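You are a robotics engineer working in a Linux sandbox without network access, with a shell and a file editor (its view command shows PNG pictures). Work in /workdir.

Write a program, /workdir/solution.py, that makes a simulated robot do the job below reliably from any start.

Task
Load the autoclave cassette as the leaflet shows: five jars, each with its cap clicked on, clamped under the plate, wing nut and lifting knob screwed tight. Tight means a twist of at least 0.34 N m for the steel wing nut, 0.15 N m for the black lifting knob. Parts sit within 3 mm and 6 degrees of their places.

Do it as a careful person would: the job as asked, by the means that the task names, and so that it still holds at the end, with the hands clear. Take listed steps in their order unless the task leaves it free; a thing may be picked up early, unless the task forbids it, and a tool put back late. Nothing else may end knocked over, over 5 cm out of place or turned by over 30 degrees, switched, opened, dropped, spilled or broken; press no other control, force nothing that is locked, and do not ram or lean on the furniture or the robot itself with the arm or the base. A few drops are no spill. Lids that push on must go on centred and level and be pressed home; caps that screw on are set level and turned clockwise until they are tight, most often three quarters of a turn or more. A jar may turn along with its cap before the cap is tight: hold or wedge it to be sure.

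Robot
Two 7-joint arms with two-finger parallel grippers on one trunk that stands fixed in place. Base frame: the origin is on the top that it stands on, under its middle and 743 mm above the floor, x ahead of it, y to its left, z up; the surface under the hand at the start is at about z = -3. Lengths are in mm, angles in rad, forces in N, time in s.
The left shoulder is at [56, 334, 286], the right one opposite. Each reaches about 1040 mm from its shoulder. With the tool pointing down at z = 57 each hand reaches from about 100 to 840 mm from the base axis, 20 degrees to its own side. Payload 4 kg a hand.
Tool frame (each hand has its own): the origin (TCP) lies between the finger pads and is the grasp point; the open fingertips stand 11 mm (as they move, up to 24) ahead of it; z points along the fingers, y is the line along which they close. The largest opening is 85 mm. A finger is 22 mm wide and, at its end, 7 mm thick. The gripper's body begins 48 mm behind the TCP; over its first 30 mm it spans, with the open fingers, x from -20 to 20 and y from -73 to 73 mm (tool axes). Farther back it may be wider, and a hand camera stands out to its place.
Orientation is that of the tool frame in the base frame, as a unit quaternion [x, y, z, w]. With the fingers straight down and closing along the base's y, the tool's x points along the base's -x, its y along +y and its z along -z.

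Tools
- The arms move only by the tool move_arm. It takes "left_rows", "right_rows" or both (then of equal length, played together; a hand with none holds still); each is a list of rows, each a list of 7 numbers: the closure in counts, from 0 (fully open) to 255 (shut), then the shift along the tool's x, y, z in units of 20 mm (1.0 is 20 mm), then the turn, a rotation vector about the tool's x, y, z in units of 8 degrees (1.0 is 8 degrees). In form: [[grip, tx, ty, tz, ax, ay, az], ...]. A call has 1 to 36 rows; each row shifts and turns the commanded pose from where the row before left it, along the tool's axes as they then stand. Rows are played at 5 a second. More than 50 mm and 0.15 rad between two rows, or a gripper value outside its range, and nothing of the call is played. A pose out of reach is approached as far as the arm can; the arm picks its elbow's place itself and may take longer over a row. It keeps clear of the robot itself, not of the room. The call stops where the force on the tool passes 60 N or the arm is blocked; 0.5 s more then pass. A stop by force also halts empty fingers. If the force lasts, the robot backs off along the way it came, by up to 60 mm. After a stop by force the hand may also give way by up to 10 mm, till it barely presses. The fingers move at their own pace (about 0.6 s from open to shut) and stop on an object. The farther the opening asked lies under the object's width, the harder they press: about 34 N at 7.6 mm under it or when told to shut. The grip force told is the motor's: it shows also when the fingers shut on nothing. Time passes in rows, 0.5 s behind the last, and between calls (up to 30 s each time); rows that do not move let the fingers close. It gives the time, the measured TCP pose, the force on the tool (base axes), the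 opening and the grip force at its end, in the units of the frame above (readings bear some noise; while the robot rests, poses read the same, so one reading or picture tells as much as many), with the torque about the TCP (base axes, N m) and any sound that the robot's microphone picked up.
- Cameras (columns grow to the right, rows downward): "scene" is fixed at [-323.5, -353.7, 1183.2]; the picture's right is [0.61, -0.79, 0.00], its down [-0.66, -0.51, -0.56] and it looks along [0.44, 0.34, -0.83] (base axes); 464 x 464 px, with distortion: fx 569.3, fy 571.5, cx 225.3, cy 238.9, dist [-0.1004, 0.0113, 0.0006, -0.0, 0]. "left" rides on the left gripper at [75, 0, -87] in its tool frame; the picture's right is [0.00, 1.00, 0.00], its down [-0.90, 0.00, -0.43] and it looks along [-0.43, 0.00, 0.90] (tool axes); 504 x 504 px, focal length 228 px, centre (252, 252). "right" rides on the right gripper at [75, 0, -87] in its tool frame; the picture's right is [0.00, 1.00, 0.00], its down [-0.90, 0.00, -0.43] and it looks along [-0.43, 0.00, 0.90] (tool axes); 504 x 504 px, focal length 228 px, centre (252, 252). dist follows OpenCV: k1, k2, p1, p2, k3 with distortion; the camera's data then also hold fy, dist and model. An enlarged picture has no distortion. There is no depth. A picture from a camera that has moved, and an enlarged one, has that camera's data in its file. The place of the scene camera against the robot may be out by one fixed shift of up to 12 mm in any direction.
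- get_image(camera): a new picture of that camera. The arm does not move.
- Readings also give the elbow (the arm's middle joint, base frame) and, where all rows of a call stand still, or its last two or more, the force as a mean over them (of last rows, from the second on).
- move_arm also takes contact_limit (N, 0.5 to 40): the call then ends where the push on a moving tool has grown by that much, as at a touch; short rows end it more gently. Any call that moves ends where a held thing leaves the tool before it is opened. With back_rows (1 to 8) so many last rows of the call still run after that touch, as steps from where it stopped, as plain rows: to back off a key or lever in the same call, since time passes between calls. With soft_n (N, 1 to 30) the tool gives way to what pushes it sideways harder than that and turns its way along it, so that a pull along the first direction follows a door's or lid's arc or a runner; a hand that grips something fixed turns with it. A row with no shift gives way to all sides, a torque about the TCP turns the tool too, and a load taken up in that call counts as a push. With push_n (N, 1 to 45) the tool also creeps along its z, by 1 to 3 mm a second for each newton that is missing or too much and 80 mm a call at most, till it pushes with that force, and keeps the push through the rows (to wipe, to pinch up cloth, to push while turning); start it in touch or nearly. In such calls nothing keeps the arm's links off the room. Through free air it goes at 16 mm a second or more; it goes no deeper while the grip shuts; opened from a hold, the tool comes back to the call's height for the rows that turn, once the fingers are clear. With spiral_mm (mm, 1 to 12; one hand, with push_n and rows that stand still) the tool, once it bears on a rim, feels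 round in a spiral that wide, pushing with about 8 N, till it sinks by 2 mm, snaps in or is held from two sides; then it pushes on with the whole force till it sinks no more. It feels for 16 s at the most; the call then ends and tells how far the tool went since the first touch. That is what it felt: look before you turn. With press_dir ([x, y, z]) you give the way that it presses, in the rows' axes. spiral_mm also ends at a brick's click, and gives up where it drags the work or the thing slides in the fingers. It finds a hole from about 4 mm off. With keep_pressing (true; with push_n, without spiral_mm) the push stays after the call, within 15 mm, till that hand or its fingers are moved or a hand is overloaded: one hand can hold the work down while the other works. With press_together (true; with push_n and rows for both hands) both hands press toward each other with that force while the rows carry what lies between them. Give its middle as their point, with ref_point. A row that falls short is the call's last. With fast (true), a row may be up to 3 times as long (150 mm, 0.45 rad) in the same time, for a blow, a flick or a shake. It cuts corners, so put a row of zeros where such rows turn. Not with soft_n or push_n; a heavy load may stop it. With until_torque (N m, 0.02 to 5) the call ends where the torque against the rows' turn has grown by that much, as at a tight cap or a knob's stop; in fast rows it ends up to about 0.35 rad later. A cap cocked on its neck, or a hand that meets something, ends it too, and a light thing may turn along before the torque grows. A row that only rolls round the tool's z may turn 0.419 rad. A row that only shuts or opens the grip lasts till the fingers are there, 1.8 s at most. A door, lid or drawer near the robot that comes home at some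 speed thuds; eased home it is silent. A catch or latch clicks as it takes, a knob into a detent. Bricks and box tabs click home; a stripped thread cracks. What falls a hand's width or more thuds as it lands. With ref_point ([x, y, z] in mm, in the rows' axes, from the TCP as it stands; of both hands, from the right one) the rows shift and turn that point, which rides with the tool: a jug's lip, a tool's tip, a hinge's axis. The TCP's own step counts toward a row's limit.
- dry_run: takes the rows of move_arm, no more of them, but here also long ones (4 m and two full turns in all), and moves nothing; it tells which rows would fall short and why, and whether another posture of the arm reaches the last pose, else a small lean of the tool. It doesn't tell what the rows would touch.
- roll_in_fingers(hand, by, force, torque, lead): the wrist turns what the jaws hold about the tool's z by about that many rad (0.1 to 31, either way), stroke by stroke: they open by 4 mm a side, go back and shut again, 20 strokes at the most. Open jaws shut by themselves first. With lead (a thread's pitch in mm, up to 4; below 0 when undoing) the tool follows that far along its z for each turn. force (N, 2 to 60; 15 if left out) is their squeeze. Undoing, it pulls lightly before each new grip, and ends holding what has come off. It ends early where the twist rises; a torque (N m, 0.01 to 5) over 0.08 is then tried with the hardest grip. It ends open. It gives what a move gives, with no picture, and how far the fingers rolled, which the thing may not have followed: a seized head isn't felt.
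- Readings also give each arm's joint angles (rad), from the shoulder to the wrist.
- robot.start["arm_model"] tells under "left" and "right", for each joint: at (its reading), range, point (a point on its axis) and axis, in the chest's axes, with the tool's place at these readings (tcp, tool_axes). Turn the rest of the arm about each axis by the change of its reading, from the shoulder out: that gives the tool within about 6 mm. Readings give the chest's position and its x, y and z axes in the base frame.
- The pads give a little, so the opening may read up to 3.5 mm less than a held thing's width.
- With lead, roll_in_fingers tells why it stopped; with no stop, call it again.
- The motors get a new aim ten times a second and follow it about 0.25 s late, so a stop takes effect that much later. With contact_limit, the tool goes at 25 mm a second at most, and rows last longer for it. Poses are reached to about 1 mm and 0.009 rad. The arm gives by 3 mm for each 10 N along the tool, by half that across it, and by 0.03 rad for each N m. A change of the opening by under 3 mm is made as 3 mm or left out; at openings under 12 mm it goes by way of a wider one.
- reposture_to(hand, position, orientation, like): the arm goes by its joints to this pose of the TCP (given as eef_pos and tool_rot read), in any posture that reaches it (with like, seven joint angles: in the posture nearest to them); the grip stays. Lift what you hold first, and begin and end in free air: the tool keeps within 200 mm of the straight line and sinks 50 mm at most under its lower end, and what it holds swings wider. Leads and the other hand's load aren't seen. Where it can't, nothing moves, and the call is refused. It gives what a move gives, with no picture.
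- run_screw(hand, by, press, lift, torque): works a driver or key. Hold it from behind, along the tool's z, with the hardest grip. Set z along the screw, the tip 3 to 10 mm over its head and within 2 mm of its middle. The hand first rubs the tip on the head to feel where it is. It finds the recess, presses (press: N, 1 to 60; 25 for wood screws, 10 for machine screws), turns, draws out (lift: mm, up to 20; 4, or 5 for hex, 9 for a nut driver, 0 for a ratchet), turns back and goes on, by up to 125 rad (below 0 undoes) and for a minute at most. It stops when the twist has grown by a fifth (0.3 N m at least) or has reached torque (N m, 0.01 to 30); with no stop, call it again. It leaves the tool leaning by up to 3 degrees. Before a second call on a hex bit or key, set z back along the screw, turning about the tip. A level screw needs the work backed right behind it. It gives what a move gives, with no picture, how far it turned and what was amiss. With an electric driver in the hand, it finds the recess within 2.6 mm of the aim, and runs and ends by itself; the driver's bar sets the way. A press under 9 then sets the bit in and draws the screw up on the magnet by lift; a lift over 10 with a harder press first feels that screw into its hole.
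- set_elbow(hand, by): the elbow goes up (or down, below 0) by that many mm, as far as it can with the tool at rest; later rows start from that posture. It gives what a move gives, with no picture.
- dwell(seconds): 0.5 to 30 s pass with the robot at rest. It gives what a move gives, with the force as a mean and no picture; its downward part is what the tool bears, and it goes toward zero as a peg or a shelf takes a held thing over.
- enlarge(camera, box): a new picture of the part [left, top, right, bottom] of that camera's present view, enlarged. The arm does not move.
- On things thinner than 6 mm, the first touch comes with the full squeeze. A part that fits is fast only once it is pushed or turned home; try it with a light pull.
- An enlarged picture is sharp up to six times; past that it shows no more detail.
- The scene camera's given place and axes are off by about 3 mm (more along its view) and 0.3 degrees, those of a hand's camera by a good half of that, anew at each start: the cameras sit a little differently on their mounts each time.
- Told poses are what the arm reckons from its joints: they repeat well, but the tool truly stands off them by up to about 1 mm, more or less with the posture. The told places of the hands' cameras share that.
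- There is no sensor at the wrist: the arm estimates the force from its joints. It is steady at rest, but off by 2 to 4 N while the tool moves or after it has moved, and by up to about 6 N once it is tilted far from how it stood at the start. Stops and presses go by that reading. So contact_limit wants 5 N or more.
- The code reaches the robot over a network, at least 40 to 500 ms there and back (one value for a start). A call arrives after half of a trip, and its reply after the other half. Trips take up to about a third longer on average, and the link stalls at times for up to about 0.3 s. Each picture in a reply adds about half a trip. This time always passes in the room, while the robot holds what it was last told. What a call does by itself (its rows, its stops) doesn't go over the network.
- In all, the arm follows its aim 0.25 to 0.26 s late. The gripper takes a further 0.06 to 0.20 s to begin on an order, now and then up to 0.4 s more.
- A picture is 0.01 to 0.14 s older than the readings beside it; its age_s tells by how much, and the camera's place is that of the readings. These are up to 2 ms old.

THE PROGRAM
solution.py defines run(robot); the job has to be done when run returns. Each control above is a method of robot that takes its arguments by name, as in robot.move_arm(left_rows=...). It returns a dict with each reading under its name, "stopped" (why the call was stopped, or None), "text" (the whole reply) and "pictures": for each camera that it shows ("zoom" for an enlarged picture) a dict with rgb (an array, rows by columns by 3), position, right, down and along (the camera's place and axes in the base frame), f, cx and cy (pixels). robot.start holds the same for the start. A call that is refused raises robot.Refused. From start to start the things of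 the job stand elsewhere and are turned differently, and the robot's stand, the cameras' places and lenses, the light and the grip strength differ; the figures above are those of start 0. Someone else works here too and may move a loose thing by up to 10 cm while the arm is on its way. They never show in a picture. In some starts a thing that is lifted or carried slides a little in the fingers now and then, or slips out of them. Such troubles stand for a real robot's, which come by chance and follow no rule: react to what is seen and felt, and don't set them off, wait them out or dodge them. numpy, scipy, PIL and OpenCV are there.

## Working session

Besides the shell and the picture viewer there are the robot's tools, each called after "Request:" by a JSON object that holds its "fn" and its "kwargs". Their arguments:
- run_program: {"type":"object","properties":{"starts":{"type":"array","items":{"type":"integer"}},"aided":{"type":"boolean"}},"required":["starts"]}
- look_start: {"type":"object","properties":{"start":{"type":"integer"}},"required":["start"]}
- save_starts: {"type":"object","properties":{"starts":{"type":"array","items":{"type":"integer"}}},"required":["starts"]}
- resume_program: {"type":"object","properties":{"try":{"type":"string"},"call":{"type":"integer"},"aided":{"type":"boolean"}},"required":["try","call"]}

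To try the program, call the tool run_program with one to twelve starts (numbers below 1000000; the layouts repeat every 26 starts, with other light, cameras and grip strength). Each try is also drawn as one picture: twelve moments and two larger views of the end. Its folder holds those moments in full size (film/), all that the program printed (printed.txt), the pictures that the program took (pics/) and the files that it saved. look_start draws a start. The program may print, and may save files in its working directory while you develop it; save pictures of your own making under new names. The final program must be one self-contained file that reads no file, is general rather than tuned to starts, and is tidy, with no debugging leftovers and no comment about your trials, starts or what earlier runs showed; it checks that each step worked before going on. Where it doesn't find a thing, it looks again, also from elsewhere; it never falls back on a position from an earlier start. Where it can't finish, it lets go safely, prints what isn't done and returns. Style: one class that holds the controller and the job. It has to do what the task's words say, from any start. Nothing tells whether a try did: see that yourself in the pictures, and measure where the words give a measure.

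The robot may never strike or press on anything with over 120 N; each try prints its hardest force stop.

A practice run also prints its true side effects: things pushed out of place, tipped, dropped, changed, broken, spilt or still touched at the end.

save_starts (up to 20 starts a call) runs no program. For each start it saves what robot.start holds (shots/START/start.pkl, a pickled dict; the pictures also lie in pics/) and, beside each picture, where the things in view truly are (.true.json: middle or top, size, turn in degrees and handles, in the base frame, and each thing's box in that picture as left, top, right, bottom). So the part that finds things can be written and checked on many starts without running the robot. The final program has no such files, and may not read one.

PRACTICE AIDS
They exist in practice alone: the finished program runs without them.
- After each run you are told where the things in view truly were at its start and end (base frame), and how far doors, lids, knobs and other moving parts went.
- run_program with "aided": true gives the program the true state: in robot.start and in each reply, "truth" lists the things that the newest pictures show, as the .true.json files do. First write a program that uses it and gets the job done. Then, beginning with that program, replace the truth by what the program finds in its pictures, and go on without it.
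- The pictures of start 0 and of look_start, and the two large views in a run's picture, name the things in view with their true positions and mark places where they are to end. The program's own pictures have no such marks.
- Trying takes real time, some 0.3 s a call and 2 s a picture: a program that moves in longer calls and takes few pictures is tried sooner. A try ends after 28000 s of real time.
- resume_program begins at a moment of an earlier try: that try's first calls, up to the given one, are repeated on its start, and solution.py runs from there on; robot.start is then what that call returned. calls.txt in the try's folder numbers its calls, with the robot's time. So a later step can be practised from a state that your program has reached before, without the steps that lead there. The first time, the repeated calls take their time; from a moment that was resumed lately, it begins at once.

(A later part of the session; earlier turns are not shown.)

```bash
cd /workdir && sed -n 760,1200p loader.py
```

```text
        for axes, point, width, ajar, penalty in self.grips(thing):
            x, z = axes[..., 0], axes[..., 2]
            # A leaning pad holds a flat thing with its lower corner.
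            corner = np.clip(-20 * x[:, 2], -6, 6) * (part.height < 25)
            places = point - corner[:, None] * x - (fingertip(width) - part.depth[0]) * z
            tips = np.vstack([hand_spheres(w)[:24] for w in (width - 2, (width + ajar) / 2, ajar)])
            world = places[:, None] + np.einsum("nij,sj->nsi", axes, tips[:, :3])
            lack = np.maximum(0, (self.ground(world) + 1.8 + tips[:, 3] - world[..., 2]).max(-1)) / -z[:, 2]
            places, depth = places - lack[:, None] * z, part.depth[0] - lack
            back = 62 + max(0, part.height - part.band) * 0.9
            room = np.min([self.clearance(places - b * z, axes, ajar, without=thing) for b in (0, back / 2, back)], 0)
            lean = np.arccos(np.clip(-z @ thing.R[:, 2], -1, 1)) / DEG
            tilt = np.arccos(np.clip(-z[:, 2], -1, 1)) / DEG
            direct = (lean < part.lean) & (penalty == 0) & ((part.lean > 5) | (tilt < 3)) & (depth >= 0)
            righting = (lean < 62) & (penalty < 70)
            cost = (np.where(direct, 0.5 * lean, np.where(righting, 25 + np.maximum(0, lean - 45), 70)) + penalty
                    + 0.12 * tilt + 1.5 * lack + 0.04 * np.maximum(0, 25 - room) ** 2)
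            for hand in hands:
                reach = self.in_reach(hand, places, axes) & self.in_reach(hand, places - back * z, axes)
                total = cost + 5 * self.parked[hand] + self.posture_cost(hand, places, axes)
                for i in np.flatnonzero(reach & (room > 3) & (depth >= part.depth[1])):
                    found.append(Record(hand=hand, pose=(places[i], axes[i]), hover=(places[i] - back * z[i], axes[i]),
                                        point=point, width=width, ajar=ajar, cost=total[i], direct=direct[i]))
        return sorted(found, key=lambda grasp: grasp.cost)

    def placings(self, hand, points, tilt=0.0, roll_wanted=0.0):
        """The clear tool poses that set the held part on one of the points with its axis at a tilt, best first."""
        held, part = self.held[hand], PARTS[self.held[hand].kind]
        hinge = np.cross(UP, held.R[:, 2]) + 1e-6 * SIDEWAYS
        up = DOWNWARD @ turn(hinge / np.linalg.norm(hinge), tilt) @ held.R[:, 2]
        axes = turn(UP, np.arange(0, 360, 6 if len(points) == 1 else 15) * DEG) @ swing(up, UP) @ DOWNWARD
        lift = max(r * np.sin(tilt) + (part.height / 2 - h) * np.cos(tilt) for r, h in part.hull)
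        places = (np.array(points)[:, None] + lift * UP - axes @ middle_of(held)).reshape(-1, 3)
        axes = np.tile(axes, (len(points), 1, 1))
        reach = self.in_reach(hand, places, axes) & self.in_reach(hand, places + 60 * UP, axes)
        places, axes = places[reach], axes[reach]
        room = np.min([self.clearance(places - b * axes[..., 2], axes, held.width + RELEASE) for b in (0, 30, 60)], 0)
        cost = (self.posture_cost(hand, places, axes, roll_wanted) + 0.08 * np.maximum(0, 25 - room) ** 2
                + 0.01 * np.linalg.norm(places - self.aim[hand][0], axis=-1))
        on_rod = np.linalg.norm((points[0] - self.cassette.p)[:2]) < 10
        return [(places[i], axes[i]) for i in np.argsort(cost) if on_rod or room[i] > 2]

    def free_spots(self, hand, radius):
        """Level, empty places near the cassette where the hand can take a thing from straight above."""
        grid = np.mgrid[-150:121:30, -360:361:30, 0:1].reshape(3, -1).T
        spots = self.cassette.p + grid @ self.leaflet.R.T
        posts = self.posts(None)
        room = (np.linalg.norm(spots[:, None, :2] - posts[:, :2], axis=-1) - posts[:, 2]).min(-1)
        away = np.linalg.norm((spots - self.shoulder[hand])[:, :2], axis=-1)
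        spots[:, 2] = self.ground(spots, radius + 18)
        good = ((spots[:, 2] == self.ground(spots, -radius - 18)) & (room > max(radius + 10, 50))
                & (away > 320) & (away < 580) & (self.room_distance(spots + 60 * UP) > 70))
        return spots[good][np.argsort(-np.minimum(room[good], 90), kind="stable")][:30]

    # ------------------------------------------------------------------ pictures

    def picture(self, hand, point=None, radius=None, box=None):
        """A hand camera's picture, whole or enlarged to a box or to the surroundings of a point."""
        mount, (p, R) = self.mount[hand], self.pose(hand)
        if point is not None:
            local = (point - p) @ R
            half = np.clip(mount.f * radius / max((local - mount.p) @ mount.R[:, 2], 1), 42, mount.size / 2)
            middle = np.clip(project(mount, local), half, mount.size - half)
            box = [*(middle - half), *(middle + half)]
        if box is None:
            shot = self.call("get_image", camera=hand)["pictures"][hand]
        else:
            shot = self.call("enlarge", camera=hand, box=[float(edge) for edge in box])["pictures"]["zoom"]
        camera = corrected(camera_of(shot), self.correction[hand])
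        camera.hand, camera.tool, camera.width = hand, self.pose(hand), self.state[hand + "_gripper_width"]
        camera.free, camera.whole = hand_mask(camera), box is None
        return camera

    def settle(self, guess, pictures):
        """Fits a part near a guess and scores the match.  One that nearly stands level is set exactly so."""
        thing, _ = refine(guess, pictures, [6, 6, 3, 0.2, 0.2, 0.2], 2 + PARTS[guess.kind].width / 25)
        part, axis, middle = PARTS[thing.kind], thing.R[:, 2], middle_of(thing)
        under = middle[2] - part.height / 2 - self.ground(middle[None], 3)[0]
        if abs(axis[2]) > np.cos(5 * DEG) and abs(under) < 2.5:
            level = posed(thing.kind, middle - under * UP, swing(axis, np.sign(axis[2]) * UP) @ thing.R)
            thing, _ = refine(level, pictures, [2, 2, 0.2, 1e-4, 1e-4, 0.1], 1.5)
        hull = thing.p + np.vstack([ring_of(r, h, 16) for r, h in part.hull]) @ thing.R.T
        afloat = abs((hull[:, 2] - self.ground(hull, 0)).min())
        thing.score = (thing.edges + 0.5 * thing.colour - 0.03 * np.clip(afloat - 2, 0, 8)
                       - 0.08 * (axis[2] < -0.7) - 0.25 * abs(axis[2]) * np.hypot(*axis[:2]))
        return thing

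    def identify(self, point, kinds, pictures, reach=18.0):
        """The part that best matches what the pictures show on the ground near a point, or None."""
        views = details(pictures, point + 20 * UP, reach + max(PARTS[kind].radius + 35 for kind in kinds))
        found = []
        for kind in kinds if views else ():
            guesses = scan(attitudes(kind, point), views, reach, np.clip(PARTS[kind].width / 14, 1.5, 3.5))
            found += [self.settle(guess, views) for guess in guesses[:3] if guess.score > max(0.15, 0.7 * guesses[0].score)]
        self.debug = found
        best = max(found, key=lambda thing: thing.score, default=None)
        if best and best.kind in ("jar", "cap", "ring") and best.score > 0.45:
            # It may lean on a board's edge, and it looks much the same the other way up.
            tips = [np.eye(3), *turn(ring_of(1, 0, 5), (7 if best.kind == "jar" else 14) * DEG)]
            for flip in (np.eye(3), DOWNWARD)[:1 + (best.kind != "ring")]:
                guesses = [posed(best.kind, middle_of(best), best.R @ tip @ flip) for tip in tips]
                found += [self.settle(guess, views) for guess in scan(guesses, views, 6, 1.2)[:3]]
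            best = max(found, key=lambda thing: thing.score)
        return best if best and best.score > PARTS[best.kind].match else None

    def missing(self, margin=-1.0):
        """The kinds of which the map holds too few, counting only parts that match by a margin."""
        known = [thing.kind for thing in self.things if thing.score > PARTS[thing.kind].match + margin]
        return [kind for kind in PARTS if known.count(kind) < len(self.free_seats(kind))]

    def remember(self, thing):
        """Adds a part to the map.  Of those that overlap, or that are too many, the better matches stay."""
        if thing is None or any(np.linalg.norm(middle_of(thing) - self.seat(kind, index) - UP * part.height / 2) < 11
                                for kind, part in PARTS.items() if kind == thing.kind for index in self.filled[kind]):
            return
        thing.score -= 0.1 * sum(np.linalg.norm(thing.p - place) < 20 for place in self.phantoms)
        kept = []
        for new in sorted(self.things + [thing], key=lambda t: -t.score):
            apart = all(np.linalg.norm((middle_of(new) - middle_of(old))[:2])
                        > 0.4 * (PARTS[new.kind].width + PARTS[old.kind].width) for old in kept)
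            if apart and sum(old.kind == new.kind for old in kept) < len(self.free_seats(new.kind)):
                kept.append(new)
        self.things = kept

    def recognise(self, pictures):
        """Adds to the map the parts that the pictures show on the table, till none is missing."""
        grid = np.mgrid[-100:760:4, -700:700:4, 0:1].T[0] + (self.table + 12) * UP
        x, y, _ = np.moveaxis((grid - self.leaflet.p) @ self.leaflet.R, -1, 0)
        on_table = (self.room_distance(grid) > 10) & (x < np.where(y > -225, -10, 160))
        promise = cv2.GaussianBlur(clutter(pictures, grid) * on_table, (0, 0), 2) * on_table
        for _ in range(45):
            taken = [(middle_of(thing), PARTS[thing.kind].width / 2 + 22) for thing in self.things
                     if thing.score > PARTS[thing.kind].match + SURE]
            taken += [(self.cassette.p, 98), (0 * UP, 65)] + [(place, 50) for place in self.shoulder.values()]
            for place, radius in taken:
                promise[np.linalg.norm((grid - place)[..., :2], axis=-1) < radius] = 0
            if promise.max() < 0.08 or not self.missing(SURE):
                break
            point = grid.reshape(-1, 3)[promise.argmax()]
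            promise[np.linalg.norm(grid - point, axis=-1) < 26] = 0
            self.remember(self.identify(self.grounded(point), self.missing(SURE), pictures))

    def find_fixture(self, guess, pictures, reach, turns):
        """Finds something large that stands level on the table, near a guess and turned from it by some degrees."""
        views = details(pictures, guess.p, 500)
        guesses = scan([changed(guess, R=R @ guess.R) for R in turn(UP, np.array(turns) * DEG)], views, reach, 3.5)
        return max((refine(guess, views, [6, 6, 2, 1e-4, 1e-4, 0.05], 5)[0] for guess in guesses[:3] if views),
                   key=lambda thing: thing.edges, default=changed(guess, edges=0.0))

    def as_loaded(self):
        """The cassette with the circles that can be seen from above on what has been put in."""
        if self.filled["plate"]:
            circles = [(86.2, 88.5), (3.2, ROD_TOP), (16.4, 104.7)] + [(14, 117) for _ in self.filled["ring"]]
        else:
            circles = [(92, FLOOR)]
            for index, place in enumerate(POCKETS):
                circles += [(*circle, *place) for circle in (
                    [(24.3, 85.2), (25.3, 84)] if index in self.filled["cap"] else
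                    [(19.75, 74.8), (19.8, 82)] if index in self.filled["jar"] else [(10.85, FLOOR), (28, 23.8)])]
        return changed(self.cassette, kind="cassette", shape=Record(profile=[], circles=circles, lines=[], warm=-1))

    def find_cassette(self, hand):
        """Looks for the cassette from high above."""
        away = self.outward(hand, self.cassette.p)[1]
        for offset in ((0, 0), (-140, 0), (60, 120), (60, -120)):
            place = self.cassette.p + away[:, :2] @ offset + SURVEY_HEIGHT * UP
            if self.travel(hand, self.outward(hand, place)):
                found = self.find_fixture(self.as_loaded(), [self.picture(hand)], 190, range(-35, 36, 5))
                if found.edges > 0.3:
                    self.cassette = Record(p=np.r_[found.p[:2], self.table], R=found.R)
                    return
        raise RuntimeError("the cassette is not in sight")

    def calibrate(self, hand):
        """Finds a hand camera's true place from the dots in the pockets, and the table's height by touch."""
        for _ in range(3):
            dots, views = changed(self.cassette, kind="dots"), []
            for height, roll in ((300, -80), (190, -80), (300, 80), (190, 80)):
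                if self.travel(hand, self.outward(hand, dots.p + height * UP, roll * DEG)):
                    views.append(analyse(self.picture(hand, dots.p + FLOOR * UP, 105)))
            singly = [refine(scan([dots], [view], 14, 2)[0], [view], [4, 4, 9, 1e-4, 1e-4, 0.05])[0] for view in views]
            if len(views) > 2:
                dots, correction = refine(changed(singly[0], p=np.mean([one.p for one in singly], 0)), views,
                                          [9, 9, 9, 0.002, 0.002, 0.1], 6, camera_spread=[2.5] * 3 + [0.005] * 3)
                top = dots.p + (ROD_TOP + fingertip(0)) * UP
                self.opening[hand] = 0
                if (dots.edges > 0.55 and not self.play(hand, [(top + 10 * UP, self.aim[hand][1])], 8, rest=5)
                        and self.lower(hand, top - 10 * UP, force=6.0, step=1.5)):
                    self.table = self.pose(hand)[0][2] - fingertip(0) - ROD_TOP
                    correction[:3] += (self.table - dots.p[2]) * UP @ views[0].R
                    self.correction[hand] = correction
                    self.cassette = Record(p=np.r_[dots.p[:2], self.table], R=swing(dots.R[:, 2], UP) @ dots.R)
                    self.rise(hand, 230)
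                    return
            self.rise(hand, 230)
            self.opening[hand] = 85.0
            self.find_cassette(hand)
        raise RuntimeError(f"the {hand} camera could not be calibrated")

    def view(self, hand, place):
        """Brings the open hand high over a place."""
        self.opening[hand] = 85.0
        return self.travel(hand, self.outward(hand, (*place[:2], self.table + SURVEY_HEIGHT)))

    def tour(self, hand, places, boxes=QUARTERS):
        """Whole and enlarged pictures from over each of the places."""
        return [self.picture(hand, box=box) for place in places if self.view(hand, place) for box in (None, *boxes)]

    def chart(self, pictures):
        """Maps the leaflet, the boards and the parts from pictures of the whole table."""
        whole = [picture for picture in pictures if picture.whole]
        guess = Record(kind="leaflet", p=self.cassette.p + (190, 295, 0), R=np.eye(3))
        leaflet = self.find_fixture(guess, whole, 150, range(-24, 25, 2))
        if leaflet.edges < 0.3:
            return
        self.leaflet, self.boards, self.things = leaflet, [], []
        for side in (1, -1):
            guess = Record(kind="board", p=self.cassette.p + 275 * side * leaflet.R[:, 1], R=leaflet.R)
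            board = self.find_fixture(guess, whole, 90, range(-10, 11, 2))
            self.boards += [board] * int(board.edges > 0.3)
        if self.free_seats("plate"):
            plate = self.find_fixture(changed(guess, kind="plate", p=guess.p + BOARD[2] * UP), whole, 220, [0])
            self.remember(self.identify(self.grounded(plate.p), ["plate"], pictures))
        self.recognise(pictures)

    def survey(self):
        self.find_cassette("right")
        pictures = []
        for hand, boxes in (("right", QUARTERS), ("left", QUARTERS[2:])):
            self.calibrate(hand)
            pictures += self.tour(hand, SURVEY[hand], boxes)
        self.chart(pictures)
        while self.leaflet is None or self.missing() and not self.searches:
            self.search()

    def search(self):
        """Maps the table anew from other places, with each hand also looking at the other's side."""
        self.searches += 1
        if self.searches > 6:
            raise RuntimeError("not in sight: " + ", ".join(self.missing()))
        shift = ring_of(45, 0, 7)[3 * self.searches % 7, :2]
        pictures = self.tour("right", [(400, 110), *SURVEY["right"], (570, -20)] + shift)
        pictures += self.tour("left", [(330, -170), *SURVEY["left"]] + shift)
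        self.chart(pictures)
        self.search_cassette(pictures)

    def search_cassette(self, pictures):
        """Looks for a missing part of the kind that is due on the cassette itself, seated or not."""
        kind = next(kind for kind in PARTS if self.free_seats(kind))
        points = [self.seat(kind, index) for index in self.free_seats(kind)]
        points += [self.grounded(self.cassette.p + self.cassette.R @ offset)
                   for offset in (*ring_of(65, 0, 10), *ring_of(30, 0, 5))]
        for point in points if kind in self.missing() else ():
            if kind in self.missing(SURE):
                self.remember(self.identify(point, [kind], pictures, 24))

    def look_around(self, point):
        """Maps anew the surroundings of a point where a part went missing."""
        hand, pictures = self.nearer_hand(point), []
        away = self.outward(hand, point)[1]
        distance = np.clip(np.linalg.norm((point - self.shoulder[hand])[:2]) - 30, 180, 540)
        for aside in (-60, 60):
            if self.view(hand, self.shoulder[hand] + away[:, :2] @ (distance, aside)):
                pictures += [self.picture(hand), self.picture(hand, self.grounded(point), 190)]
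        self.things = [thing for thing in self.things
                       if np.linalg.norm((thing.p - point)[:2]) > 120 or thing.kind == "plate"]
        self.recognise(pictures)
        if np.linalg.norm((point - self.cassette.p)[:2]) < 200:
            self.search_cassette(pictures)

    def follow_boards(self, hand):
        """Updates the boards from a picture, as they slide easily."""
        views = [analyse(self.picture(hand))]
        for board in self.boards:
            fitted, _ = refine(board, views, [5, 5, 0.1, 1e-4, 1e-4, 0.02], 6)
            if fitted.edges > 0.4:
                board.p, board.R = fitted.p, fitted.R

    def measure_held(self, hand):
        """Finds how the held part has slid and tipped between the pads."""
        held, part, (p, R) = self.held[hand], PARTS[self.held[hand].kind], self.pose(hand)
        guess = self.in_hand(hand)
        pivot = guess.p + guess.R[:, 2] * part.band
        views = [analyse(self.picture(hand, pivot, min(part.radius, 30) + 22))]
        spread = [0.8, 0.5, 2, 0.005, 0.04, 0.1 * (held.kind == "nut") + 0.005]
        fits = [refine(guess, views, spread, 2.0, R)[0]]
        slid = [changed(guess, p=guess.p - slide * UP) for slide in range(2, 17, 2)]
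        fits += [refine(guess, views, spread, 2.0, R)[0] for guess in scan(slid, views, 1.3, 1.0, R)[:2]]
        tips = turn(np.mgrid[-2:3, -3:4, 0:1].reshape(3, -1).T @ R.T, 7 * DEG)
        tipped = [changed(guess, p=pivot + tip @ (guess.p - pivot) - slide * UP, R=tip @ guess.R)
                  for tip in tips for slide in (0, 6)]
        fits += [refine(guess, views, [2, 0.5, 3, 0.06, 0.06, 0.06], 2.0, R)[0]
                 for guess in scan(tipped, views, 4, 1.0, R)[:3]]
        best = fits[np.argmax([fit.edges - doubt for fit, doubt in zip(fits, (0, 0.04, 0.04, 0.12, 0.12, 0.12))])]
        self.debug = fits
        if best.edges > 0.22:
            held.p, held.R = (best.p - p) @ R, R.T @ best.R

    def measure_seat(self, hand, kind, index):
        """Where exactly a seat is now.  None if the cassette had to be looked for, or a cap's jar is gone."""
        load, views = self.as_loaded(), [analyse(self.picture(hand, self.cassette.p + 50 * UP, 125))]
        turned = [changed(load, R=R @ load.R) for R in turn(UP, np.arange(-30, 31, 6) * DEG)]
        near, far = (refine(guess[0], views, [2, 2, 0.3, 1e-4, 1e-4, 0.03], 2.5)[0]
                     for guess in (scan([load], views, 4, 1.0), scan(turned, views, 50, 2.5)))
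        found = far if far.edges > near.edges + 0.12 else near
        self.debug = [near, far]
        if found.edges < 0.22:
            self.find_cassette(hand)
            return None
        self.cassette = Record(p=np.r_[found.p[:2], self.table], R=found.R)
        seat = self.seat(kind, index)
        if kind != "jar":
            under = Record(kind="rod", p=self.cassette.p, R=np.eye(3))
            under = changed(under, kind="jar", p=self.seat("jar", index)) if kind == "cap" else under
            under, _ = refine(under, views, [0.8, 0.8, 0.3, 1e-4, 1e-4, 1e-4], 1.5)
            self.debug.append(under)
            if under.edges > 0.3:
                seat[:2] = under.p[:2]
        return seat

    # ------------------------------------------------------- picking and placing

    def lower(self, hand, goal, force=8.0, step=4.5):
        """Moves to a point in a straight line and stops at a touch."""
        return self.play(hand, [(goal, self.aim[hand][1])], step=step, contact_limit=force)

    def in_hand(self, hand):
        """The held part in the base frame."""
        held, (p, R) = self.held[hand], self.pose(hand)
        return changed(held, p=p + R @ held.p, R=R @ held.R)

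    def sink(self, hand, height, **options):
        """Lowers the held part's foot toward a height over the table.  Returns the height where it stopped."""
        p, R = self.aim[hand]
        drop = (p + R @ self.held[hand].p)[2] - self.table - height
        self.lower(hand, p - max(drop, 1.0) * UP, **options)
        return self.in_hand(hand).p[2] - self.table

    def holding(self, hand):
        """Whether the part is still between the fingers."""
        held = self.held[hand]
        if held and self.state[hand + "_gripper_width"] < self.opening[hand] + 0.9:
            print(f"the {held.kind} has slipped out of the fingers")
            self.held[hand], self.lost_at = None, self.pose(hand)[0]
            self.rise(hand, 210)
        return self.held[hand] is not None

    def approach(self, thing):
        """Brings a camera over a thing, on the way to a grasp that the arm can make."""
        grasps = self.grasps(thing)
        for hand in dict.fromkeys(grasp.hand for grasp in grasps):
            tried = []
            for grasp in (grasp for grasp in grasps if grasp.hand == hand):
                p, R = grasp.hover
                if len(tried) == 10 or any(np.linalg.norm(rotvec(R.T @ other)) < 0.3 for other in tried):
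                    continue
                tried.append(R)
                self.opening[hand] = grasp.ajar
                for offset in ((-70, 0, -25), (0, 55, -35), (0, -55, -35), (0, 0, -45)):
                    view = (p + R @ offset, R)
                    if self.in_reach(hand, *view) and self.travel(hand, view, [grasp.hover, grasp.pose]):
                        return grasp
        return None

    def hover(self, grasp):
        self.opening[grasp.hand] = grasp.ajar
        return self.travel(grasp.hand, grasp.hover, [grasp.pose])

    def forget(self, thing):
        self.things = [other for other in self.things if other is not thing]

    def pick(self, thing):
        """Measures a part from two sides, grips it and lifts it.  Returns the hand, or None."""
        grasp, part, pictures = self.approach(thing), PARTS[thing.kind], []
        self.lost_at = middle_of(thing)
        if grasp is None:
            return None
        hand = grasp.hand
        self.follow_boards(hand)
        for _ in range(4):
            point = middle_of(thing)
            pictures = pictures[-2:] + [self.picture(hand, point, max(part.radius, part.height / 2) + 28)]
            point[2] = min(self.grounded(point)[2], thing.p[2] + BOARD[2])
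            seen = self.identify(point, [thing.kind], pictures)
            if seen is None:
                self.phantoms.append(thing.p)
                self.forget(thing)
                self.rise(hand, 210)
                return None
            thing.p, thing.R = seen.p, seen.R
            p, R = self.aim[hand]
            nearest = sorted(self.grasps(thing, [hand])[:40],
                             key=lambda g: g.cost + 12 * np.linalg.norm(rotvec(R.T @ g.pose[1])))
            grasp = next((g for g in nearest[:12] if self.hover(g)), None)
            if grasp is None:
                self.lost_at = None
                return None
            if len(pictures) > 1 and np.linalg.norm(grasp.hover[0] - p) < 12:
                break
        self.forget(thing)
        if not self.grip(grasp, thing):
            self.rise(hand, 210)
            return None
        self.lost_at = None
        self.play(hand, [(self.aim[hand][0] + 10 * UP, grasp.pose[1]), (grasp.hover[0] + 10 * UP, grasp.pose[1])], 20)
        return hand if self.holding(hand) else None

    def grip(self, grasp, thing):
        """Goes from the hover to the grasp and shuts the jaws.  Backs off unless they close on the part."""
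        hand, (goal, R) = grasp.hand, grasp.pose
        if self.lower(hand, goal):
            if np.linalg.norm(self.aim[hand][0] - goal) > 4.5:
                self.play(hand, [grasp.hover])
                return False
            self.shift(hand, -R[:, 2] * (fingertip(grasp.width) - fingertip(grasp.ajar) + 1))
        width = self.jaws(hand, PARTS[thing.kind].shut)
        if not -4.5 < width - grasp.width < 14:
            self.jaws(hand, max(grasp.ajar, width + 4))
            self.play(hand, [grasp.hover])
            return False
        # Closing, the pads centre the part and turn its axis into their own plane.
        p, R = self.pose(hand)
        own, point = R.T @ thing.R, (grasp.point - p) @ R * [1, 0, 1]
        square = own[:, 2] * ([1, 0, 1] if abs(own[1, 2]) < 0.75 else [0, 1, 0])
        own = swing(own[:, 2], square / np.linalg.norm(square)) @ own
        self.held[hand] = changed(thing, p=point + own @ thing.R.T @ (thing.p - grasp.point), R=own,
                                  width=max(grasp.width, width), direct=grasp.direct and width < grasp.width + 2.5)
        return True

    def release(self, hand, back=60.0):
        """Lets the held part go and draws the hand back.  Returns the part as it was left."""
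        thing = self.in_hand(hand)
        self.jaws(hand, thing.width + RELEASE)
        self.held[hand] = None
        self.shift(hand, -back * self.aim[hand][1][:, 2], step=20)
        return thing

    def set_down(self, hand):
        """Puts the held part on a free spot: upright if the grip allows, else so that it can be righted next."""
        self.measure_held(hand)
        held, part = self.held[hand], PARTS[self.held[hand].kind]
```

```bash
cd /workdir && sed -n 1200,1480p loader.py
```

```text
        held, part = self.held[hand], PARTS[self.held[hand].kind]
        spots, lean = self.free_spots(hand, part.radius), np.arccos(np.clip(-held.R[2, 2], -1, 1))
        for tilt in (tilt for tilt in (0, np.pi, np.pi / 2) if abs(tilt - lean) < 64 * DEG and len(spots)):
            poses = ((p, R) for p, R in self.placings(hand, spots, tilt)[::3] if tilt != np.pi / 2 or any(
                grasp.cost < 48 for grasp in self.grasps(changed(held, p=p + R @ held.p, R=R @ held.R), [hand])[:1]))
            for p, R in islice(poses, 12):
                if self.travel(hand, (p + 30 * UP, R), [(p, R), (p - 60 * R[:, 2], R)], rest=1):
                    self.lower(hand, p - 5 * UP, force=6.0, step=2.5)
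                    return self.remember(self.release(hand)) if self.holding(hand) else None
                if not self.holding(hand):
                    return None
        raise RuntimeError(f"there is no place to put the {held.kind} down")

    def turn_over(self, hand):
        """Passes an upside-down part to the other hand, which takes it from the opposite side."""
        other, held, part = HANDS[hand == "left"], self.held[hand], PARTS[self.held[hand].kind]
        across = SIDEWAYS * (1 if hand == "right" else -1)
        R = swing(-UP, across) @ tool_axes(np.pi)
        R = swing(R @ held.R[:, 2], across) @ R
        if not self.travel(hand, (np.array([430, 0, self.table + 270]) - R @ held.p, R)):
            return hand
        self.measure_held(hand)
        thing, R = self.in_hand(hand), swing(-UP, -across) @ tool_axes(across[1] * np.pi / 2)
        point = thing.p + part.band * thing.R[:, 2]
        p = point + (fingertip(part.width) - part.depth[0]) * across
        grasp = Record(hand=other, pose=(p, R), hover=(p + 80 * across, R), point=point, width=part.width,
                       ajar=part.ajar, direct=True)
        self.opening[other] = part.ajar
        if self.follow(other, self.route(other, grasp.hover), rest=3) and self.grip(grasp, thing):
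            self.release(hand, 80)
            return other
        return hand

    # ------------------------------------------------------------------- seating

    def deliver(self, hand, index, above):
        """Brings the held part to a height over its seat, after a look at both."""
        held = self.held[hand]
        for _ in range(3):
            expected = self.seat(held.kind, index)
            for p, R in self.placings(hand, [expected], roll_wanted=np.pi / 2 * (held.kind in TWIST))[:36:3]:
                aside = R[:, 0] * [1, 1, 0] * max(75, PARTS[held.kind].radius + 24)
                view = p - aside + UP * (ROD_TOP + 24 - SEAT[held.kind])
                if any(self.holding(hand) and self.travel(hand, (place, R), [(p + above * UP, R), (p, R)])
                       for place in (view, view + aside)):
                    break
            else:
                return False
            self.measure_held(hand)
            seat, axis = self.measure_seat(hand, held.kind, index), R @ held.R[:, 2]
            if not self.holding(hand) or -held.R[2, 2] < np.cos((PARTS[held.kind].lean + 7) * DEG):
                return False
            if seat is not None and np.linalg.norm(seat - expected) < 8 and axis[2] > np.cos(4 * DEG):
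                R = swing(axis, UP) @ R
                hover = seat + above * UP - R @ held.p
                level = (np.r_[hover[:2], self.aim[hand][0][2]], R)
                return not self.play(hand, [level, level, (hover, R)], step=35, rest=2)
        return False

    def press(self, hand, force, **options):
        """Pushes straight down with a force, from a touch, and eases off again."""
        R = self.aim[hand][1]
        self.play(hand, [self.aim[hand]], rest=5, push_n=force, press_dir=(-UP @ R).tolist(), **options)
        self.aim[hand] = (self.pose(hand)[0] - GIVE * self.state[hand + "_wrist_force"][2] * UP, R)
        self.play(hand, [(self.pose(hand)[0], R)])

    def caught(self, hand, lift=6.0):
        """Pulls lightly and tells whether the held part stays where it is."""
        return bool(self.lower(hand, self.aim[hand][0] + lift * UP, force=8.0, step=max(1.0, lift / 15)))

    def insert_jar(self, hand, index):
        return self.deliver(hand, index, 26) and abs(self.sink(hand, FLOOR - 6, step=4) - FLOOR) < 4

    def insert_cap(self, hand, index):
        if not self.deliver(hand, index, 18) or self.sink(hand, SEAT["cap"] - 8, force=14.0, step=2) > SEAT["cap"] + 4.5:
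            return False
        for force in (27.0, 38.0):
            if self.holding(hand) and "snap" not in self.sounds:
                self.press(hand, force)
        return True

    def insert_on_rod(self, hand, index):
        """Slips the plate, the ring or the nut over the rod and lowers it until it rests."""
        seat = SEAT[self.held[hand].kind]
        if not self.deliver(hand, index, ROD_TOP + 10 - seat):
            return False
        height = self.sink(hand, ROD_TOP - 9, force=6.0, step=2)
        if self.holding(hand) and abs(height - ROD_TOP + 1) < 4:
            self.press(hand, 8.0, spiral_mm=4.0)
        for force in (8.0, 14.0):
            if not self.holding(hand) or self.in_hand(hand).p[2] > self.table + ROD_TOP - 4:
                return False
            if self.sink(hand, seat - 5, force=force, step=4) < seat + 3.5:
                return True
        return False

    def insert_knob(self, hand, index):
        """Sets the knob on the rod and starts its thread."""
        if not self.deliver(hand, index, 10) or abs(self.sink(hand, ROD_TOP - 6, force=6.0, step=1.5) - ROD_TOP) > 3.5:
            return False
        self.roll(hand, self.in_hand(hand).p, np.pi, 1.5)
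        return self.holding(hand) and self.caught(hand)

    def carry(self, thing, index):
        """Takes a part to its seat and returns it as it was left there.

        Returns None if it was lost on the way, or had to be set down for a better grip.
        """
        hand = self.pick(thing)
        if hand and self.held[hand].R[2, 2] > np.cos(25 * DEG):
            hand = self.turn_over(hand)
        if hand is None:
            return None
        insert = {"jar": self.insert_jar, "cap": self.insert_cap, "knob": self.insert_knob}
        for _ in range(2):
            if not (self.holding(hand) and self.held[hand].direct):
                break
            if insert.get(thing.kind, self.insert_on_rod)(hand, index) and self.holding(hand):
                return self.release(hand, max(60, ROD_TOP - SEAT[thing.kind] - PARTS[thing.kind].band + 25))
            if self.holding(hand) and self.in_hand(hand).p[2] < self.table + ROD_TOP + 8:
                if self.caught(hand, 30.0) and self.holding(hand):
                    self.lost_at = self.release(hand, 90).p
                else:
                    self.rise(hand, 240)
        if self.holding(hand):
            self.set_down(hand)
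        return None

    # ----------------------------------------------------------------- fastening

    def stand_over(self, point, width, headings):
        """Brings an upright hand's fingertips down to just over a point.  Returns the hand."""
        first = self.nearer_hand(point)
        place = point + fingertip(width) * UP
        for hand in (first, HANDS[first == "left"]):
            self.opening[hand] = width
            for R in sorted(tool_axes(np.array(headings)), key=lambda R: abs(self.arm_terms(hand, place, R)[2] - 0.9)):
                above = place + UP * max(50, self.table + ROD_TOP + 25 - point[2])
                clear = width or self.clearance(place[None], R[None], width)[0] > 3
                if clear and self.travel(hand, (above, R), [(place, R)]):
                    self.lower(hand, place)
                    return hand
        raise RuntimeError("no hand can get over the cassette")

    def click_cap(self, cap):
        """Presses a cap that has not clicked yet with the shut fingertips.  Tells whether it is home."""
        if "snap" in self.sounds:
            return True
        top = np.r_[cap.p[:2], self.table + TOP["cap"]]
        hand = self.stand_over(top + 12 * UP, 0, np.arange(0, 360, 30) * DEG)
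        touched = self.lower(hand, top + (fingertip(0) - 4) * UP, step=2)
        if touched:
            self.press(hand, 45.0)
        proud = self.pose(hand)[0][2] - fingertip(0) - top[2]
        self.rise(hand, 210)
        return "snap" in self.sounds or bool(touched) and abs(proud) < 1.2

    def roll(self, hand, hub, angle, sink=0.0):
        """Turns the hand clockwise round an upright line.  Returns two readings of the twist against it."""
        p, R = self.aim[hand]
        n = int(abs(angle) / 0.4) + 1
        steps = [(turn(UP, -angle * i / n), sink * i / n) for i in range(1, n + 1)]
        self.play(hand, [(hub + spin @ (p - hub) - drop * UP, spin @ R) for spin, drop in steps],
                  angle=0.41 if np.hypot(*R[:2, 2]) < 1e-6 else 0.145)
        lag = rotvec(self.pose(hand)[1].T @ self.aim[hand][1])[2]
        return np.array([self.state[hand + "_ft_torque"][2], lag / 0.03])

    def grip_on_rod(self, thing, width, headings):
        """Grips the nut or the knob where it sits, with the hand exactly upright.  Returns the hand, or None."""
        part = PARTS[thing.kind]
        tips = thing.p + (part.band - part.depth[0] + fingertip(width) - fingertip(part.width)) * UP
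        hand = self.stand_over(tips, width, headings)
        p, R = self.aim[hand]
        self.play(hand, [(p, tool_axes(heading_of(R)))])
        if abs(self.jaws(hand, 0) - part.width) < 4:
            return hand
        self.jaws(hand, width)
        self.rise(hand, 250)
        return None

    def tighten_nut(self, nut):
        """Runs the wing nut down in half turns, feeling the twist in steps that shrink as it grows."""
        wings = np.arctan2(nut.R[1, 0], nut.R[0, 0])
        hand = self.grip_on_rod(nut, 62, [wings, wings + np.pi])
        if hand is None:
            return False
        level = self.table + TOP["ring"] + 4.5 + fingertip(PARTS["nut"].width)
        readings, twists, left = [], [0.0] * 3, self.present_roll(hand) + np.pi / 2
        for _ in range(18):
            while left > 1e-6:
                step = min(left, np.clip((TWIST["nut"] - max(twists[-2:])) * 1.3, 8 * DEG, 30 * DEG))
                readings.append(self.roll(hand, nut.p, step, PITCH * step / (2 * np.pi)))
                twists.append(np.mean(readings[-1] - np.median(readings[:40], 0)))
                left -= step
                if any(np.mean(twists[-n:]) > TWIST["nut"] + 0.12 / n for n in (2, 3, 6)):
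                    self.jaws(hand, 62)
                    self.rise(hand, 220)
                    return True
            self.jaws(hand, 62)
            self.roll(hand, nut.p, -np.pi, self.aim[hand][0][2] - level)
            left = np.pi
            if self.jaws(hand, 0) < PARTS["nut"].width - 4:
                break
        raise RuntimeError("the wing nut does not come tight")

    def tighten_knob(self, knob):
        hand = self.grip_on_rod(knob, PARTS["knob"].ajar, np.arange(0, 360, 30) * DEG)
        for _ in range(3 if hand else 0):
            reply = self.call("roll_in_fingers", hand=hand, by=31.0, force=20.0, torque=TWIST["knob"], lead=PITCH)
            self.aim[hand] = self.pose(hand)
            if reply["fingers rolled"] < 30 and reply["strokes"] < 20 and not reply["stopped"]:
                self.jaws(hand, 50)
                self.rise(hand, 260)
                return True
        return False

    # ------------------------------------------------------------------- the job

    def choose(self, kind):
        """The part of a kind that is seated already, or else the easiest to take."""
        if self.lost_at is not None:
            self.look_around(self.lost_at)
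            self.lost_at = None
        while not any(thing.kind == kind for thing in self.things):
            self.search()
        return min((thing for thing in self.things if thing.kind == kind), key=lambda thing: (
            self.seat_under(thing) is None, min([grasp.cost for grasp in self.grasps(thing)[:1]] + [200])))

    def fit(self, kind):
        """Gets one more part of a kind onto its seat and fastens it there."""
        fasten = {"cap": self.click_cap, "nut": self.tighten_nut, "knob": self.tighten_knob}
        for _ in range(14):
            thing = self.choose(kind)
            index = self.seat_under(thing)
            self.sounds.clear()
            if index is None:
                index = self.free_seats(kind)[0]
                thing = self.carry(thing, index)
            if thing:
                self.forget(thing)
                if kind not in fasten or fasten[kind](thing):
                    self.filled[kind].add(index)
                    return
                self.lost_at = thing.p
        raise RuntimeError(f"the {kind} could not be fitted")

    def let_go(self):
        """Puts down whatever is held and takes both hands away."""
        for hand in HANDS:
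            with suppress(RuntimeError, self.robot.Refused):
                self.knocks = 0
                if self.holding(hand):
                    self.set_down(hand)
            with suppress(RuntimeError, self.robot.Refused):
                if self.holding(hand):
                    self.sink(hand, -10)
                    self.release(hand)
                if not self.parked[hand]:
                    self.jaws(hand, max(self.opening[hand], 62))
                    self.rise(hand, 280)
                    self.park(hand)

    def load(self):
        try:
            self.survey()
            for kind in PARTS:
                while self.free_seats(kind):
                    self.fit(kind)
            print("the cassette is loaded")
        except (RuntimeError, self.robot.Refused) as trouble:
            left = ", ".join(f"{len(self.free_seats(kind))} x {kind}" for kind in PARTS if self.free_seats(kind))
            print(f"stopped, because {trouble}; not fitted: {left}")
        self.let_go()


def run(robot):
    CassetteLoader(robot).load()
```

```bash
cd /workdir && cat solution.py tools/dev.py tools/rec.py; cat resume.txt; cat tools/t_close.py
```

```text
import sys; sys.path.insert(0,'/workdir/tools')
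import dev, contextlib
def run(robot):
    with open('log.txt','w',buffering=1) as f, contextlib.redirect_stdout(f), contextlib.redirect_stderr(f): dev.run(robot)
"""dev only: the loader with logging"""
from rec import *
import traceback, time
v=lambda a,n=1: ','.join('%.*f'%(n,x) for x in a)
tilt=lambda t: round(np.degrees(np.arccos(np.clip(t.R[2,2],-1,1))))
class Dev(Recorder):
    def err(s,t):
        c=[x for x in s.truth if NAMES.get(x['name'])==t.kind]
        if not c: return ''
        c=min(c,key=lambda x:np.linalg.norm(x['centre']-middle_of(t))); return ' err %s tilt %d'%(v(middle_of(t)-c['centre']),c['tilt'])
    def say(s,*a): print('t%.0f #%d'%(s.state['t'],s.ncall),*a)
    def map(s): return ' '.join('%s%s:%.2f'%(t.kind[0],tilt(t) or '',t.score) for t in sorted(s.things,key=lambda t:t.kind))+' missing '+str(s.missing())
    def calibrate(s,h): s.tag='calib'; super().calibrate(h); s.tag='survey'; s.say('calib',h,v(s.correction[h][:3]),v(s.cassette.p))
    def chart(s,P): super().chart(P); s.say('chart',s.leaflet and '%.2f'%s.leaflet.edges,v([b.edges for b in s.boards],2),s.map())
    def search(s): s.tag='search'; s.say('SEARCH'); super().search()
    def look_around(s,p): s.tag='around'; super().look_around(p); s.say('AROUND',v(p,0),s.map())
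    def find_cassette(s,h): s.tag='survey'; super().find_cassette(h); s.say('cassette',v(s.cassette.p))
    def pick(s,t):
        s.tag='pick '+t.kind; h=super().pick(t)
        if not h: s.say('NO PICK',t.kind,v(t.p,0))
        return h
    def grip(s,g,t):
        e=s.err(t); sc=max(x.score for x in s.debug) if hasattr(s.debug[0],'score') else 0; ok=super().grip(g,t)
        s.say('grip' if ok else 'NO GRIP',t.kind,v(t.p,0),'tilt',tilt(t),'s%.2f'%sc+e,g.hand[0],'D' if g.direct else '-','cost%.0f'%g.cost,s.state[g.hand+'_gripper_width']); return ok
    def measure_held(s,h):
        s.tag='held '+s.held[h].kind; b=changed(s.held[h]); super().measure_held(h); d=middle_of(s.held[h])-middle_of(b); a=np.degrees(np.arccos(min(1,b.R[:,2]@s.held[h].R[:,2])))
        if np.linalg.norm(d)>1.5 or a>2 or s.debug[0].edges<.35: s.say('  held',v([f.edges for f in s.debug],2),'moved',v(d),'%.0fdeg'%a+s.err(s.in_hand(h)),'mine',tilt(s.in_hand(h)))
    def measure_seat(s,h,k,i):
        s.tag='cassette '+k; b=s.seat(k,i); r=super().measure_seat(h,k,i)
        if r is None or np.linalg.norm(r-b)>1.5 or min(s.debug[0].edges,s.debug[-1].edges)<.35: s.say('  seat',v([f.edges for f in s.debug],2),r is not None and v(r-b))
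        return r
    def release(s,h,back=60.):
        t=super().release(h,back); s.say('  left',t.kind,v(t.p-s.table*UP),'tilt',tilt(t),*s.sounds); return t
    def press(s,h,f,**o):
        super().press(h,f,**o)
        if o or f>40: s.say('  PRESS',f,o,v(s.pose(h)[0]-s.table*UP),s.sounds)
    def caught(s,h,lift=6.):
        z=s.in_hand(h).p[2]-s.table; r=super().caught(h,lift); s.say('  caught?',lift,'%.1f'%z,r); return r
    def turn_over(s,h): r=super().turn_over(h); s.say('TURN OVER',h,r); return r
    def roll(s,h,hub,a,sink=0.):
        r=super().roll(h,hub,a,sink); s.rolls=getattr(s,'rolls',[])+[(a,*r)]; return r
    def tighten_nut(s,n):
        s.rolls=[]
        try: return super().tighten_nut(n)
        finally:
            R=np.array([r for r in s.rolls if r[0]>0])
            if len(R): B=R[:,1:]-np.median(R[:40,1:],0); s.say('nut turns %.2f'%(R[:,0].sum()/2/np.pi),'sd',v(B[:40].std(0),2),'%.2f'%B[:40].mean(1).std(),' '.join('%d:%.2f'%(a/DEG,b) for a,b in zip(R[-12:,0],B[-12:].mean(1))),*s.sounds); np.save('nut.npy',R)
    def call(s,c,**a):
        r=super().call(c,**a)
        if c=='roll_in_fingers': s.say('knob',r['fingers rolled'],r['strokes'],r['stopped'],[l for l in r['text'].split('\n') if not l.startswith(('left_','right_','chest','t:','fingers rolled','strokes'))],v(s.pose(a['hand'])[0]-s.table*UP))
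        return r
    def choose(s,k): s.save(k); return super().choose(k)
def run(robot):
    L=Dev(robot); L.resume(); t0=time.time()
    try: L.load()
    except Exception: traceback.print_exc(limit=-4)
    import resource
    print('end',L.state['t'],'real %.0f cpu %.0f mem %d'%(time.time()-t0,time.process_time(),resource.getrusage(0).ru_maxrss/1000))
"""dev only: records pictures with their meta data and truth"""
import sys,pickle,os,inspect; sys.path.insert(0,'/workdir/tools')
from aid import *
class Recorder(CassetteLoader):
    def __init__(s,robot):
        s.ncall=0; s.known={}; s.tag=''
        if robot.start.get('t',1)>0.01:
            real=robot; robot=Record(start=pickle.load(open('/workdir/shots/0/start.pkl','rb'))); super().__init__(robot)
            s.robot=real; s.state=real.dwell(seconds=0.5); s.aim={h:s.pose(h) for h in HANDS}
        else: super().__init__(robot)
        s.truth=robot.start.get('truth',[])
    def call(s,control,**a):
        s.ncall+=1; r=super().call(control,**a)
        if r.get('truth') is not None and r.get('pictures'): s.truth=r['truth']
        if r.get('stopped') or r.get('heard') or control!='set_elbow' and any('out of reach' in k for k in r):
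            h='left' if 'left_rows' in a or a.get('hand')=='left' else 'right'
            print('  t%.0f'%r.get('t',0),h[0],[f.function for f in inspect.stack()[2:5]],r.get(h+'_eef_pos'),r.get(h+'_wrist_force'),(r.get('stopped') or '')[:30 if 'changed' in (r.get('stopped') or '') else 200],r.get('heard') or '',[k for k in r if 'out of reach' in k] or '',file=open('stops.txt','a'))
        if control in('move_arm','set_elbow') or control=='dry_run' and 'every row' not in r['text']:
            h='left' if 'left_rows' in a or a.get('hand')=='left' else 'right'; p,R=s.pose(h); t=s.arm_terms(h,p,R)
            print(s.ncall,'t%.1f'%s.state['t'],h[0],control,len(a.get(h+'_rows',[])),'/'.join(f.function for f in inspect.stack()[2:5]),*([r['text'][:160].replace('\n',' ')] if control=='dry_run' else [p,'tilt%.0f d%.0f b%.0f roll%.0f sw%.0f'%(np.degrees(np.arccos(min(1,-R[2,2]))),t[0],t[1]/DEG,t[2]/DEG,s.swivel(h)/DEG),r[h+'_elbow'],r[h+'_joint angles']]),file=open('moves.txt','a'))
        return r
    def save(s,what):
        os.makedirs('states',exist_ok=True); pickle.dump({k:v for k,v in vars(s).items() if k not in('robot','state','debug')},open(f'states/{s.ncall:04d}_{what}.pkl','wb'))
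    def resume(s):
        """/workdir/resume.txt names a state file; it is used when the robot's clock is not at zero"""
        if s.robot.start.get('t',1)<0.01: return False
        vars(s).update(pickle.load(open(open('/workdir/resume.txt').read().strip(),'rb'))); s.ncall+=1; type(s).survey=lambda s:None; return True
    def picture(s,hand,point=None,radius=None,box=None):
        c=super().picture(hand,point,radius,box)
        m={k:v for k,v in vars(c).items() if k in('p','R','f','c','hand','tool','width','whole')}
        m.update(png=cv2.imencode('.png',c.rgb[...,::-1])[1].tobytes(),truth=s.truth,point=point,radius=radius,box=box,tag=s.tag,by=[f.function for f in inspect.stack()[1:4]],corr=s.correction[hand].copy(),t=s.state['t'],
                 held=s.held[hand] and dict(vars(s.held[hand])),filled={k:set(v) for k,v in s.filled.items()},boards=[dict(vars(b)) for b in s.boards],leaflet=s.leaflet,table=s.table,cassette=s.cassette and dict(vars(s.cassette)))
        with open('shots.pkl','ab') as f: pickle.dump(m,f)
        return c
def read(run):
    out=[]
    with open(run+'/shots.pkl','rb') as f:
        while True:
            try: m=pickle.load(f)
            except EOFError: return out
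            m['rgb']=cv2.imdecode(np.frombuffer(m.pop('png'),np.uint8),1)[...,::-1].copy(); out.append(Record(**m)); out[-1].free=hand_mask(out[-1])
def layout_of(robot):
    import glob
    best=min(glob.glob('/workdir/shots/*'),key=lambda d:sum(np.abs(np.array(pickle.load(open(d+'/start.pkl','rb'))[h+'_eef_pos'])-robot.start[h+'_eef_pos'])[:2].sum() for h in HANDS))
    return int(os.path.basename(best))
/workdir/out/st.pkl
from t_fix import *
tilt=lambda t: round(np.degrees(np.arccos(np.clip(t.R[2,2],-1,1))))
what=sys.argv[1]; v=lambda a: ','.join('%.1f'%x for x in a)
for run in sys.argv[2:]:
    S=calibrated(run); W=world(S); L=fake(); L.table=W.table; L.cassette=W.cassette; L.boards=W.boards; out=[]
    for i,m in enumerate(S):
        if not m.tag.startswith(what): continue
        kind=m.tag.split()[1]
        if what=='pick':
            P=[m] if S[i-1].tag!=m.tag else S[i-1:i+1]; t=truth_of(m,kind,m.point,W.boards); f=L.identify(m.point+[3,-3,0],[kind],P)
            e=f and t and np.linalg.norm(middle_of(f)-middle_of(t)); rival=f and max([g.score for g in L.debug if abs(tilt(g)-tilt(f))>60 or g.R[:,2]@f.R[:,2]<0]+[0])
            out.append(kind[0] if f and t and e<2.5 and abs(tilt(f)-t.tilt)<4 and rival<f.score-.08 else '\n  [%d/%d %s true%s got %s]'%(i,len(P),kind,t and t.tilt,f and '%d s%.2f rival%.2f err%.1f'%(tilt(f),f.score,rival,e or -1)))
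        if what=='held':
            p,R=m.tool; L.held[m.hand]=h=Record(**m.held); L.pose=lambda hand:m.tool; L.picture=lambda *a:m; b=changed(h); L.measure_held(m.hand)
            t=truth_of(m,kind,p); f=changed(h,p=p+R@h.p,R=R@h.R)
            out.append('\n  %d %s e%.2f/%.2f moved %s err %s tilt %d/%s'%(i,kind,*[x.edges for x in L.debug],v(middle_of(h)-middle_of(b)),t and v((middle_of(f)-middle_of(t))@R),tilt(f),t and t.tilt))
        if what=='cassette':
            L.filled,L.stacked=m.filled,m.stacked; L.cassette=c=Record(**m.cassette); V=[analyse(m)]
            f,_=refine(scan([L.as_loaded()],V,4,1.)[0],V,[1.5,1.5,.3,1e-4,1e-4,.02],2)
            g,_=refine(scan([changed(L.as_loaded(),p=c.p+[9,7,0])],V,4,1.)[0],V,[1.5,1.5,.3,1e-4,1e-4,.02],2)
            out.append('%s %.2f/%.2f %s;'%(kind[0],f.edges,g.edges,v((f.p-c.p)[:2])))
    print(run,*out)
```

Request:
{"fn": "run_program", "kwargs": {"starts": [30], "aided": true}}

```text
start 30: the program ran to its end; ended at 882 s after 673 calls; force stops 0; side effects: none; picture: runs/022_start30/film.png
truly, at the start (base frame, mm): steel cassette base middle [334.0, 74.0, 64.0], turned -77.0 degrees; squash paste jar middle [320.0, 411.0, 36.0], turned -77.0 degrees; squash paste jar middle [54.0, 448.0, 28.0], turned -111.0 degrees; squash paste jar middle [347.0, 330.0, 36.0], turned -26.0 degrees; squash paste jar middle [283.0, 498.0, 28.0], turned -156.0 degrees; squash paste jar middle [256.0, 377.0, 36.0], turned -2.0 degrees; clamping plate middle [449.0, -230.0, 11.0], turned -76.0 degrees; red buffer ring middle [165.0, -135.0, -1.0], turned -27.0 degrees; gold press-on cap middle [239.0, 238.0, 7.0], turned 126.0 degrees; gold press-on cap middle [541.0, 66.0, -1.0], turned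 29.0 degrees; gold press-on cap middle [132.0, 35.0, -1.0], turned -41.0 degrees; gold press-on cap middle [136.0, 127.0, -1.0], turned -69.0 degrees; steel wing nut middle [310.0, -74.0, 3.0], turned 164.0 degrees; black lifting knob middle [311.0, -217.0, 15.0], turned -22.0 degrees; cassette leaflet middle [562.0, 403.0, 125.0], turned -77.0 degrees; cassette parts board middle [400.0, -243.0, -3.0], turned -76.0 degrees
truly, at the end (base frame, mm): steel cassette base middle [334.0, 74.0, 64.0], turned -77.0 degrees; squash paste jar middle [304.0, 127.0, 40.0], turned -110.0 degrees; squash paste jar middle [329.0, 13.0, 40.0], turned 82.0 degrees; squash paste jar middle [374.0, 119.0, 40.0], turned -110.0 degrees; squash paste jar middle [389.0, 50.0, 40.0], turned 86.0 degrees; squash paste jar middle [276.0, 62.0, 40.0], turned -140.0 degrees; clamping plate middle [335.0, 74.0, 88.0], turned -33.0 degrees; red buffer ring middle [334.0, 74.0, 104.0], turned 8.0 degrees; gold press-on cap middle [374.0, 119.0, 73.0], turned 108.0 degrees; gold press-on cap middle [329.0, 13.0, 73.0], turned 82.0 degrees; gold press-on cap middle [276.0, 62.0, 73.0], turned -27.0 degrees; gold press-on cap middle [304.0, 127.0, 73.0], turned -27.0 degrees; steel wing nut middle [334.0, 74.0, 128.0], turned -132.0 degrees; black lifting knob middle [312.0, -214.0, 15.0], turned 76.0 degrees; radio middle [308.0, -601.0, 239.0], turned -167.0 degrees; radio volume knob middle [246.0, -563.0, 199.0], turned to 0.0 degrees (shut 0.0, open 270.0)
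truly, parts that move: radio volume knob turns from 0 (shut) to 270 (open) degrees: 0 at the start, 0 to 0 on the way, 0 at the end; radio tuning knob turns from 0 (shut) to 270 (open) degrees: 0 at the start, 0 to 0 on the way, 0 at the end; kitchen window handle turns from 0 (shut) to 90 (open) degrees: 0 at the start, 0 to 0 on the way, 0 at the end; microwave timer dial turns from 0 (shut) to 300 (open) degrees: 0 at the start, 0 to 0 on the way, 0 at the end
```

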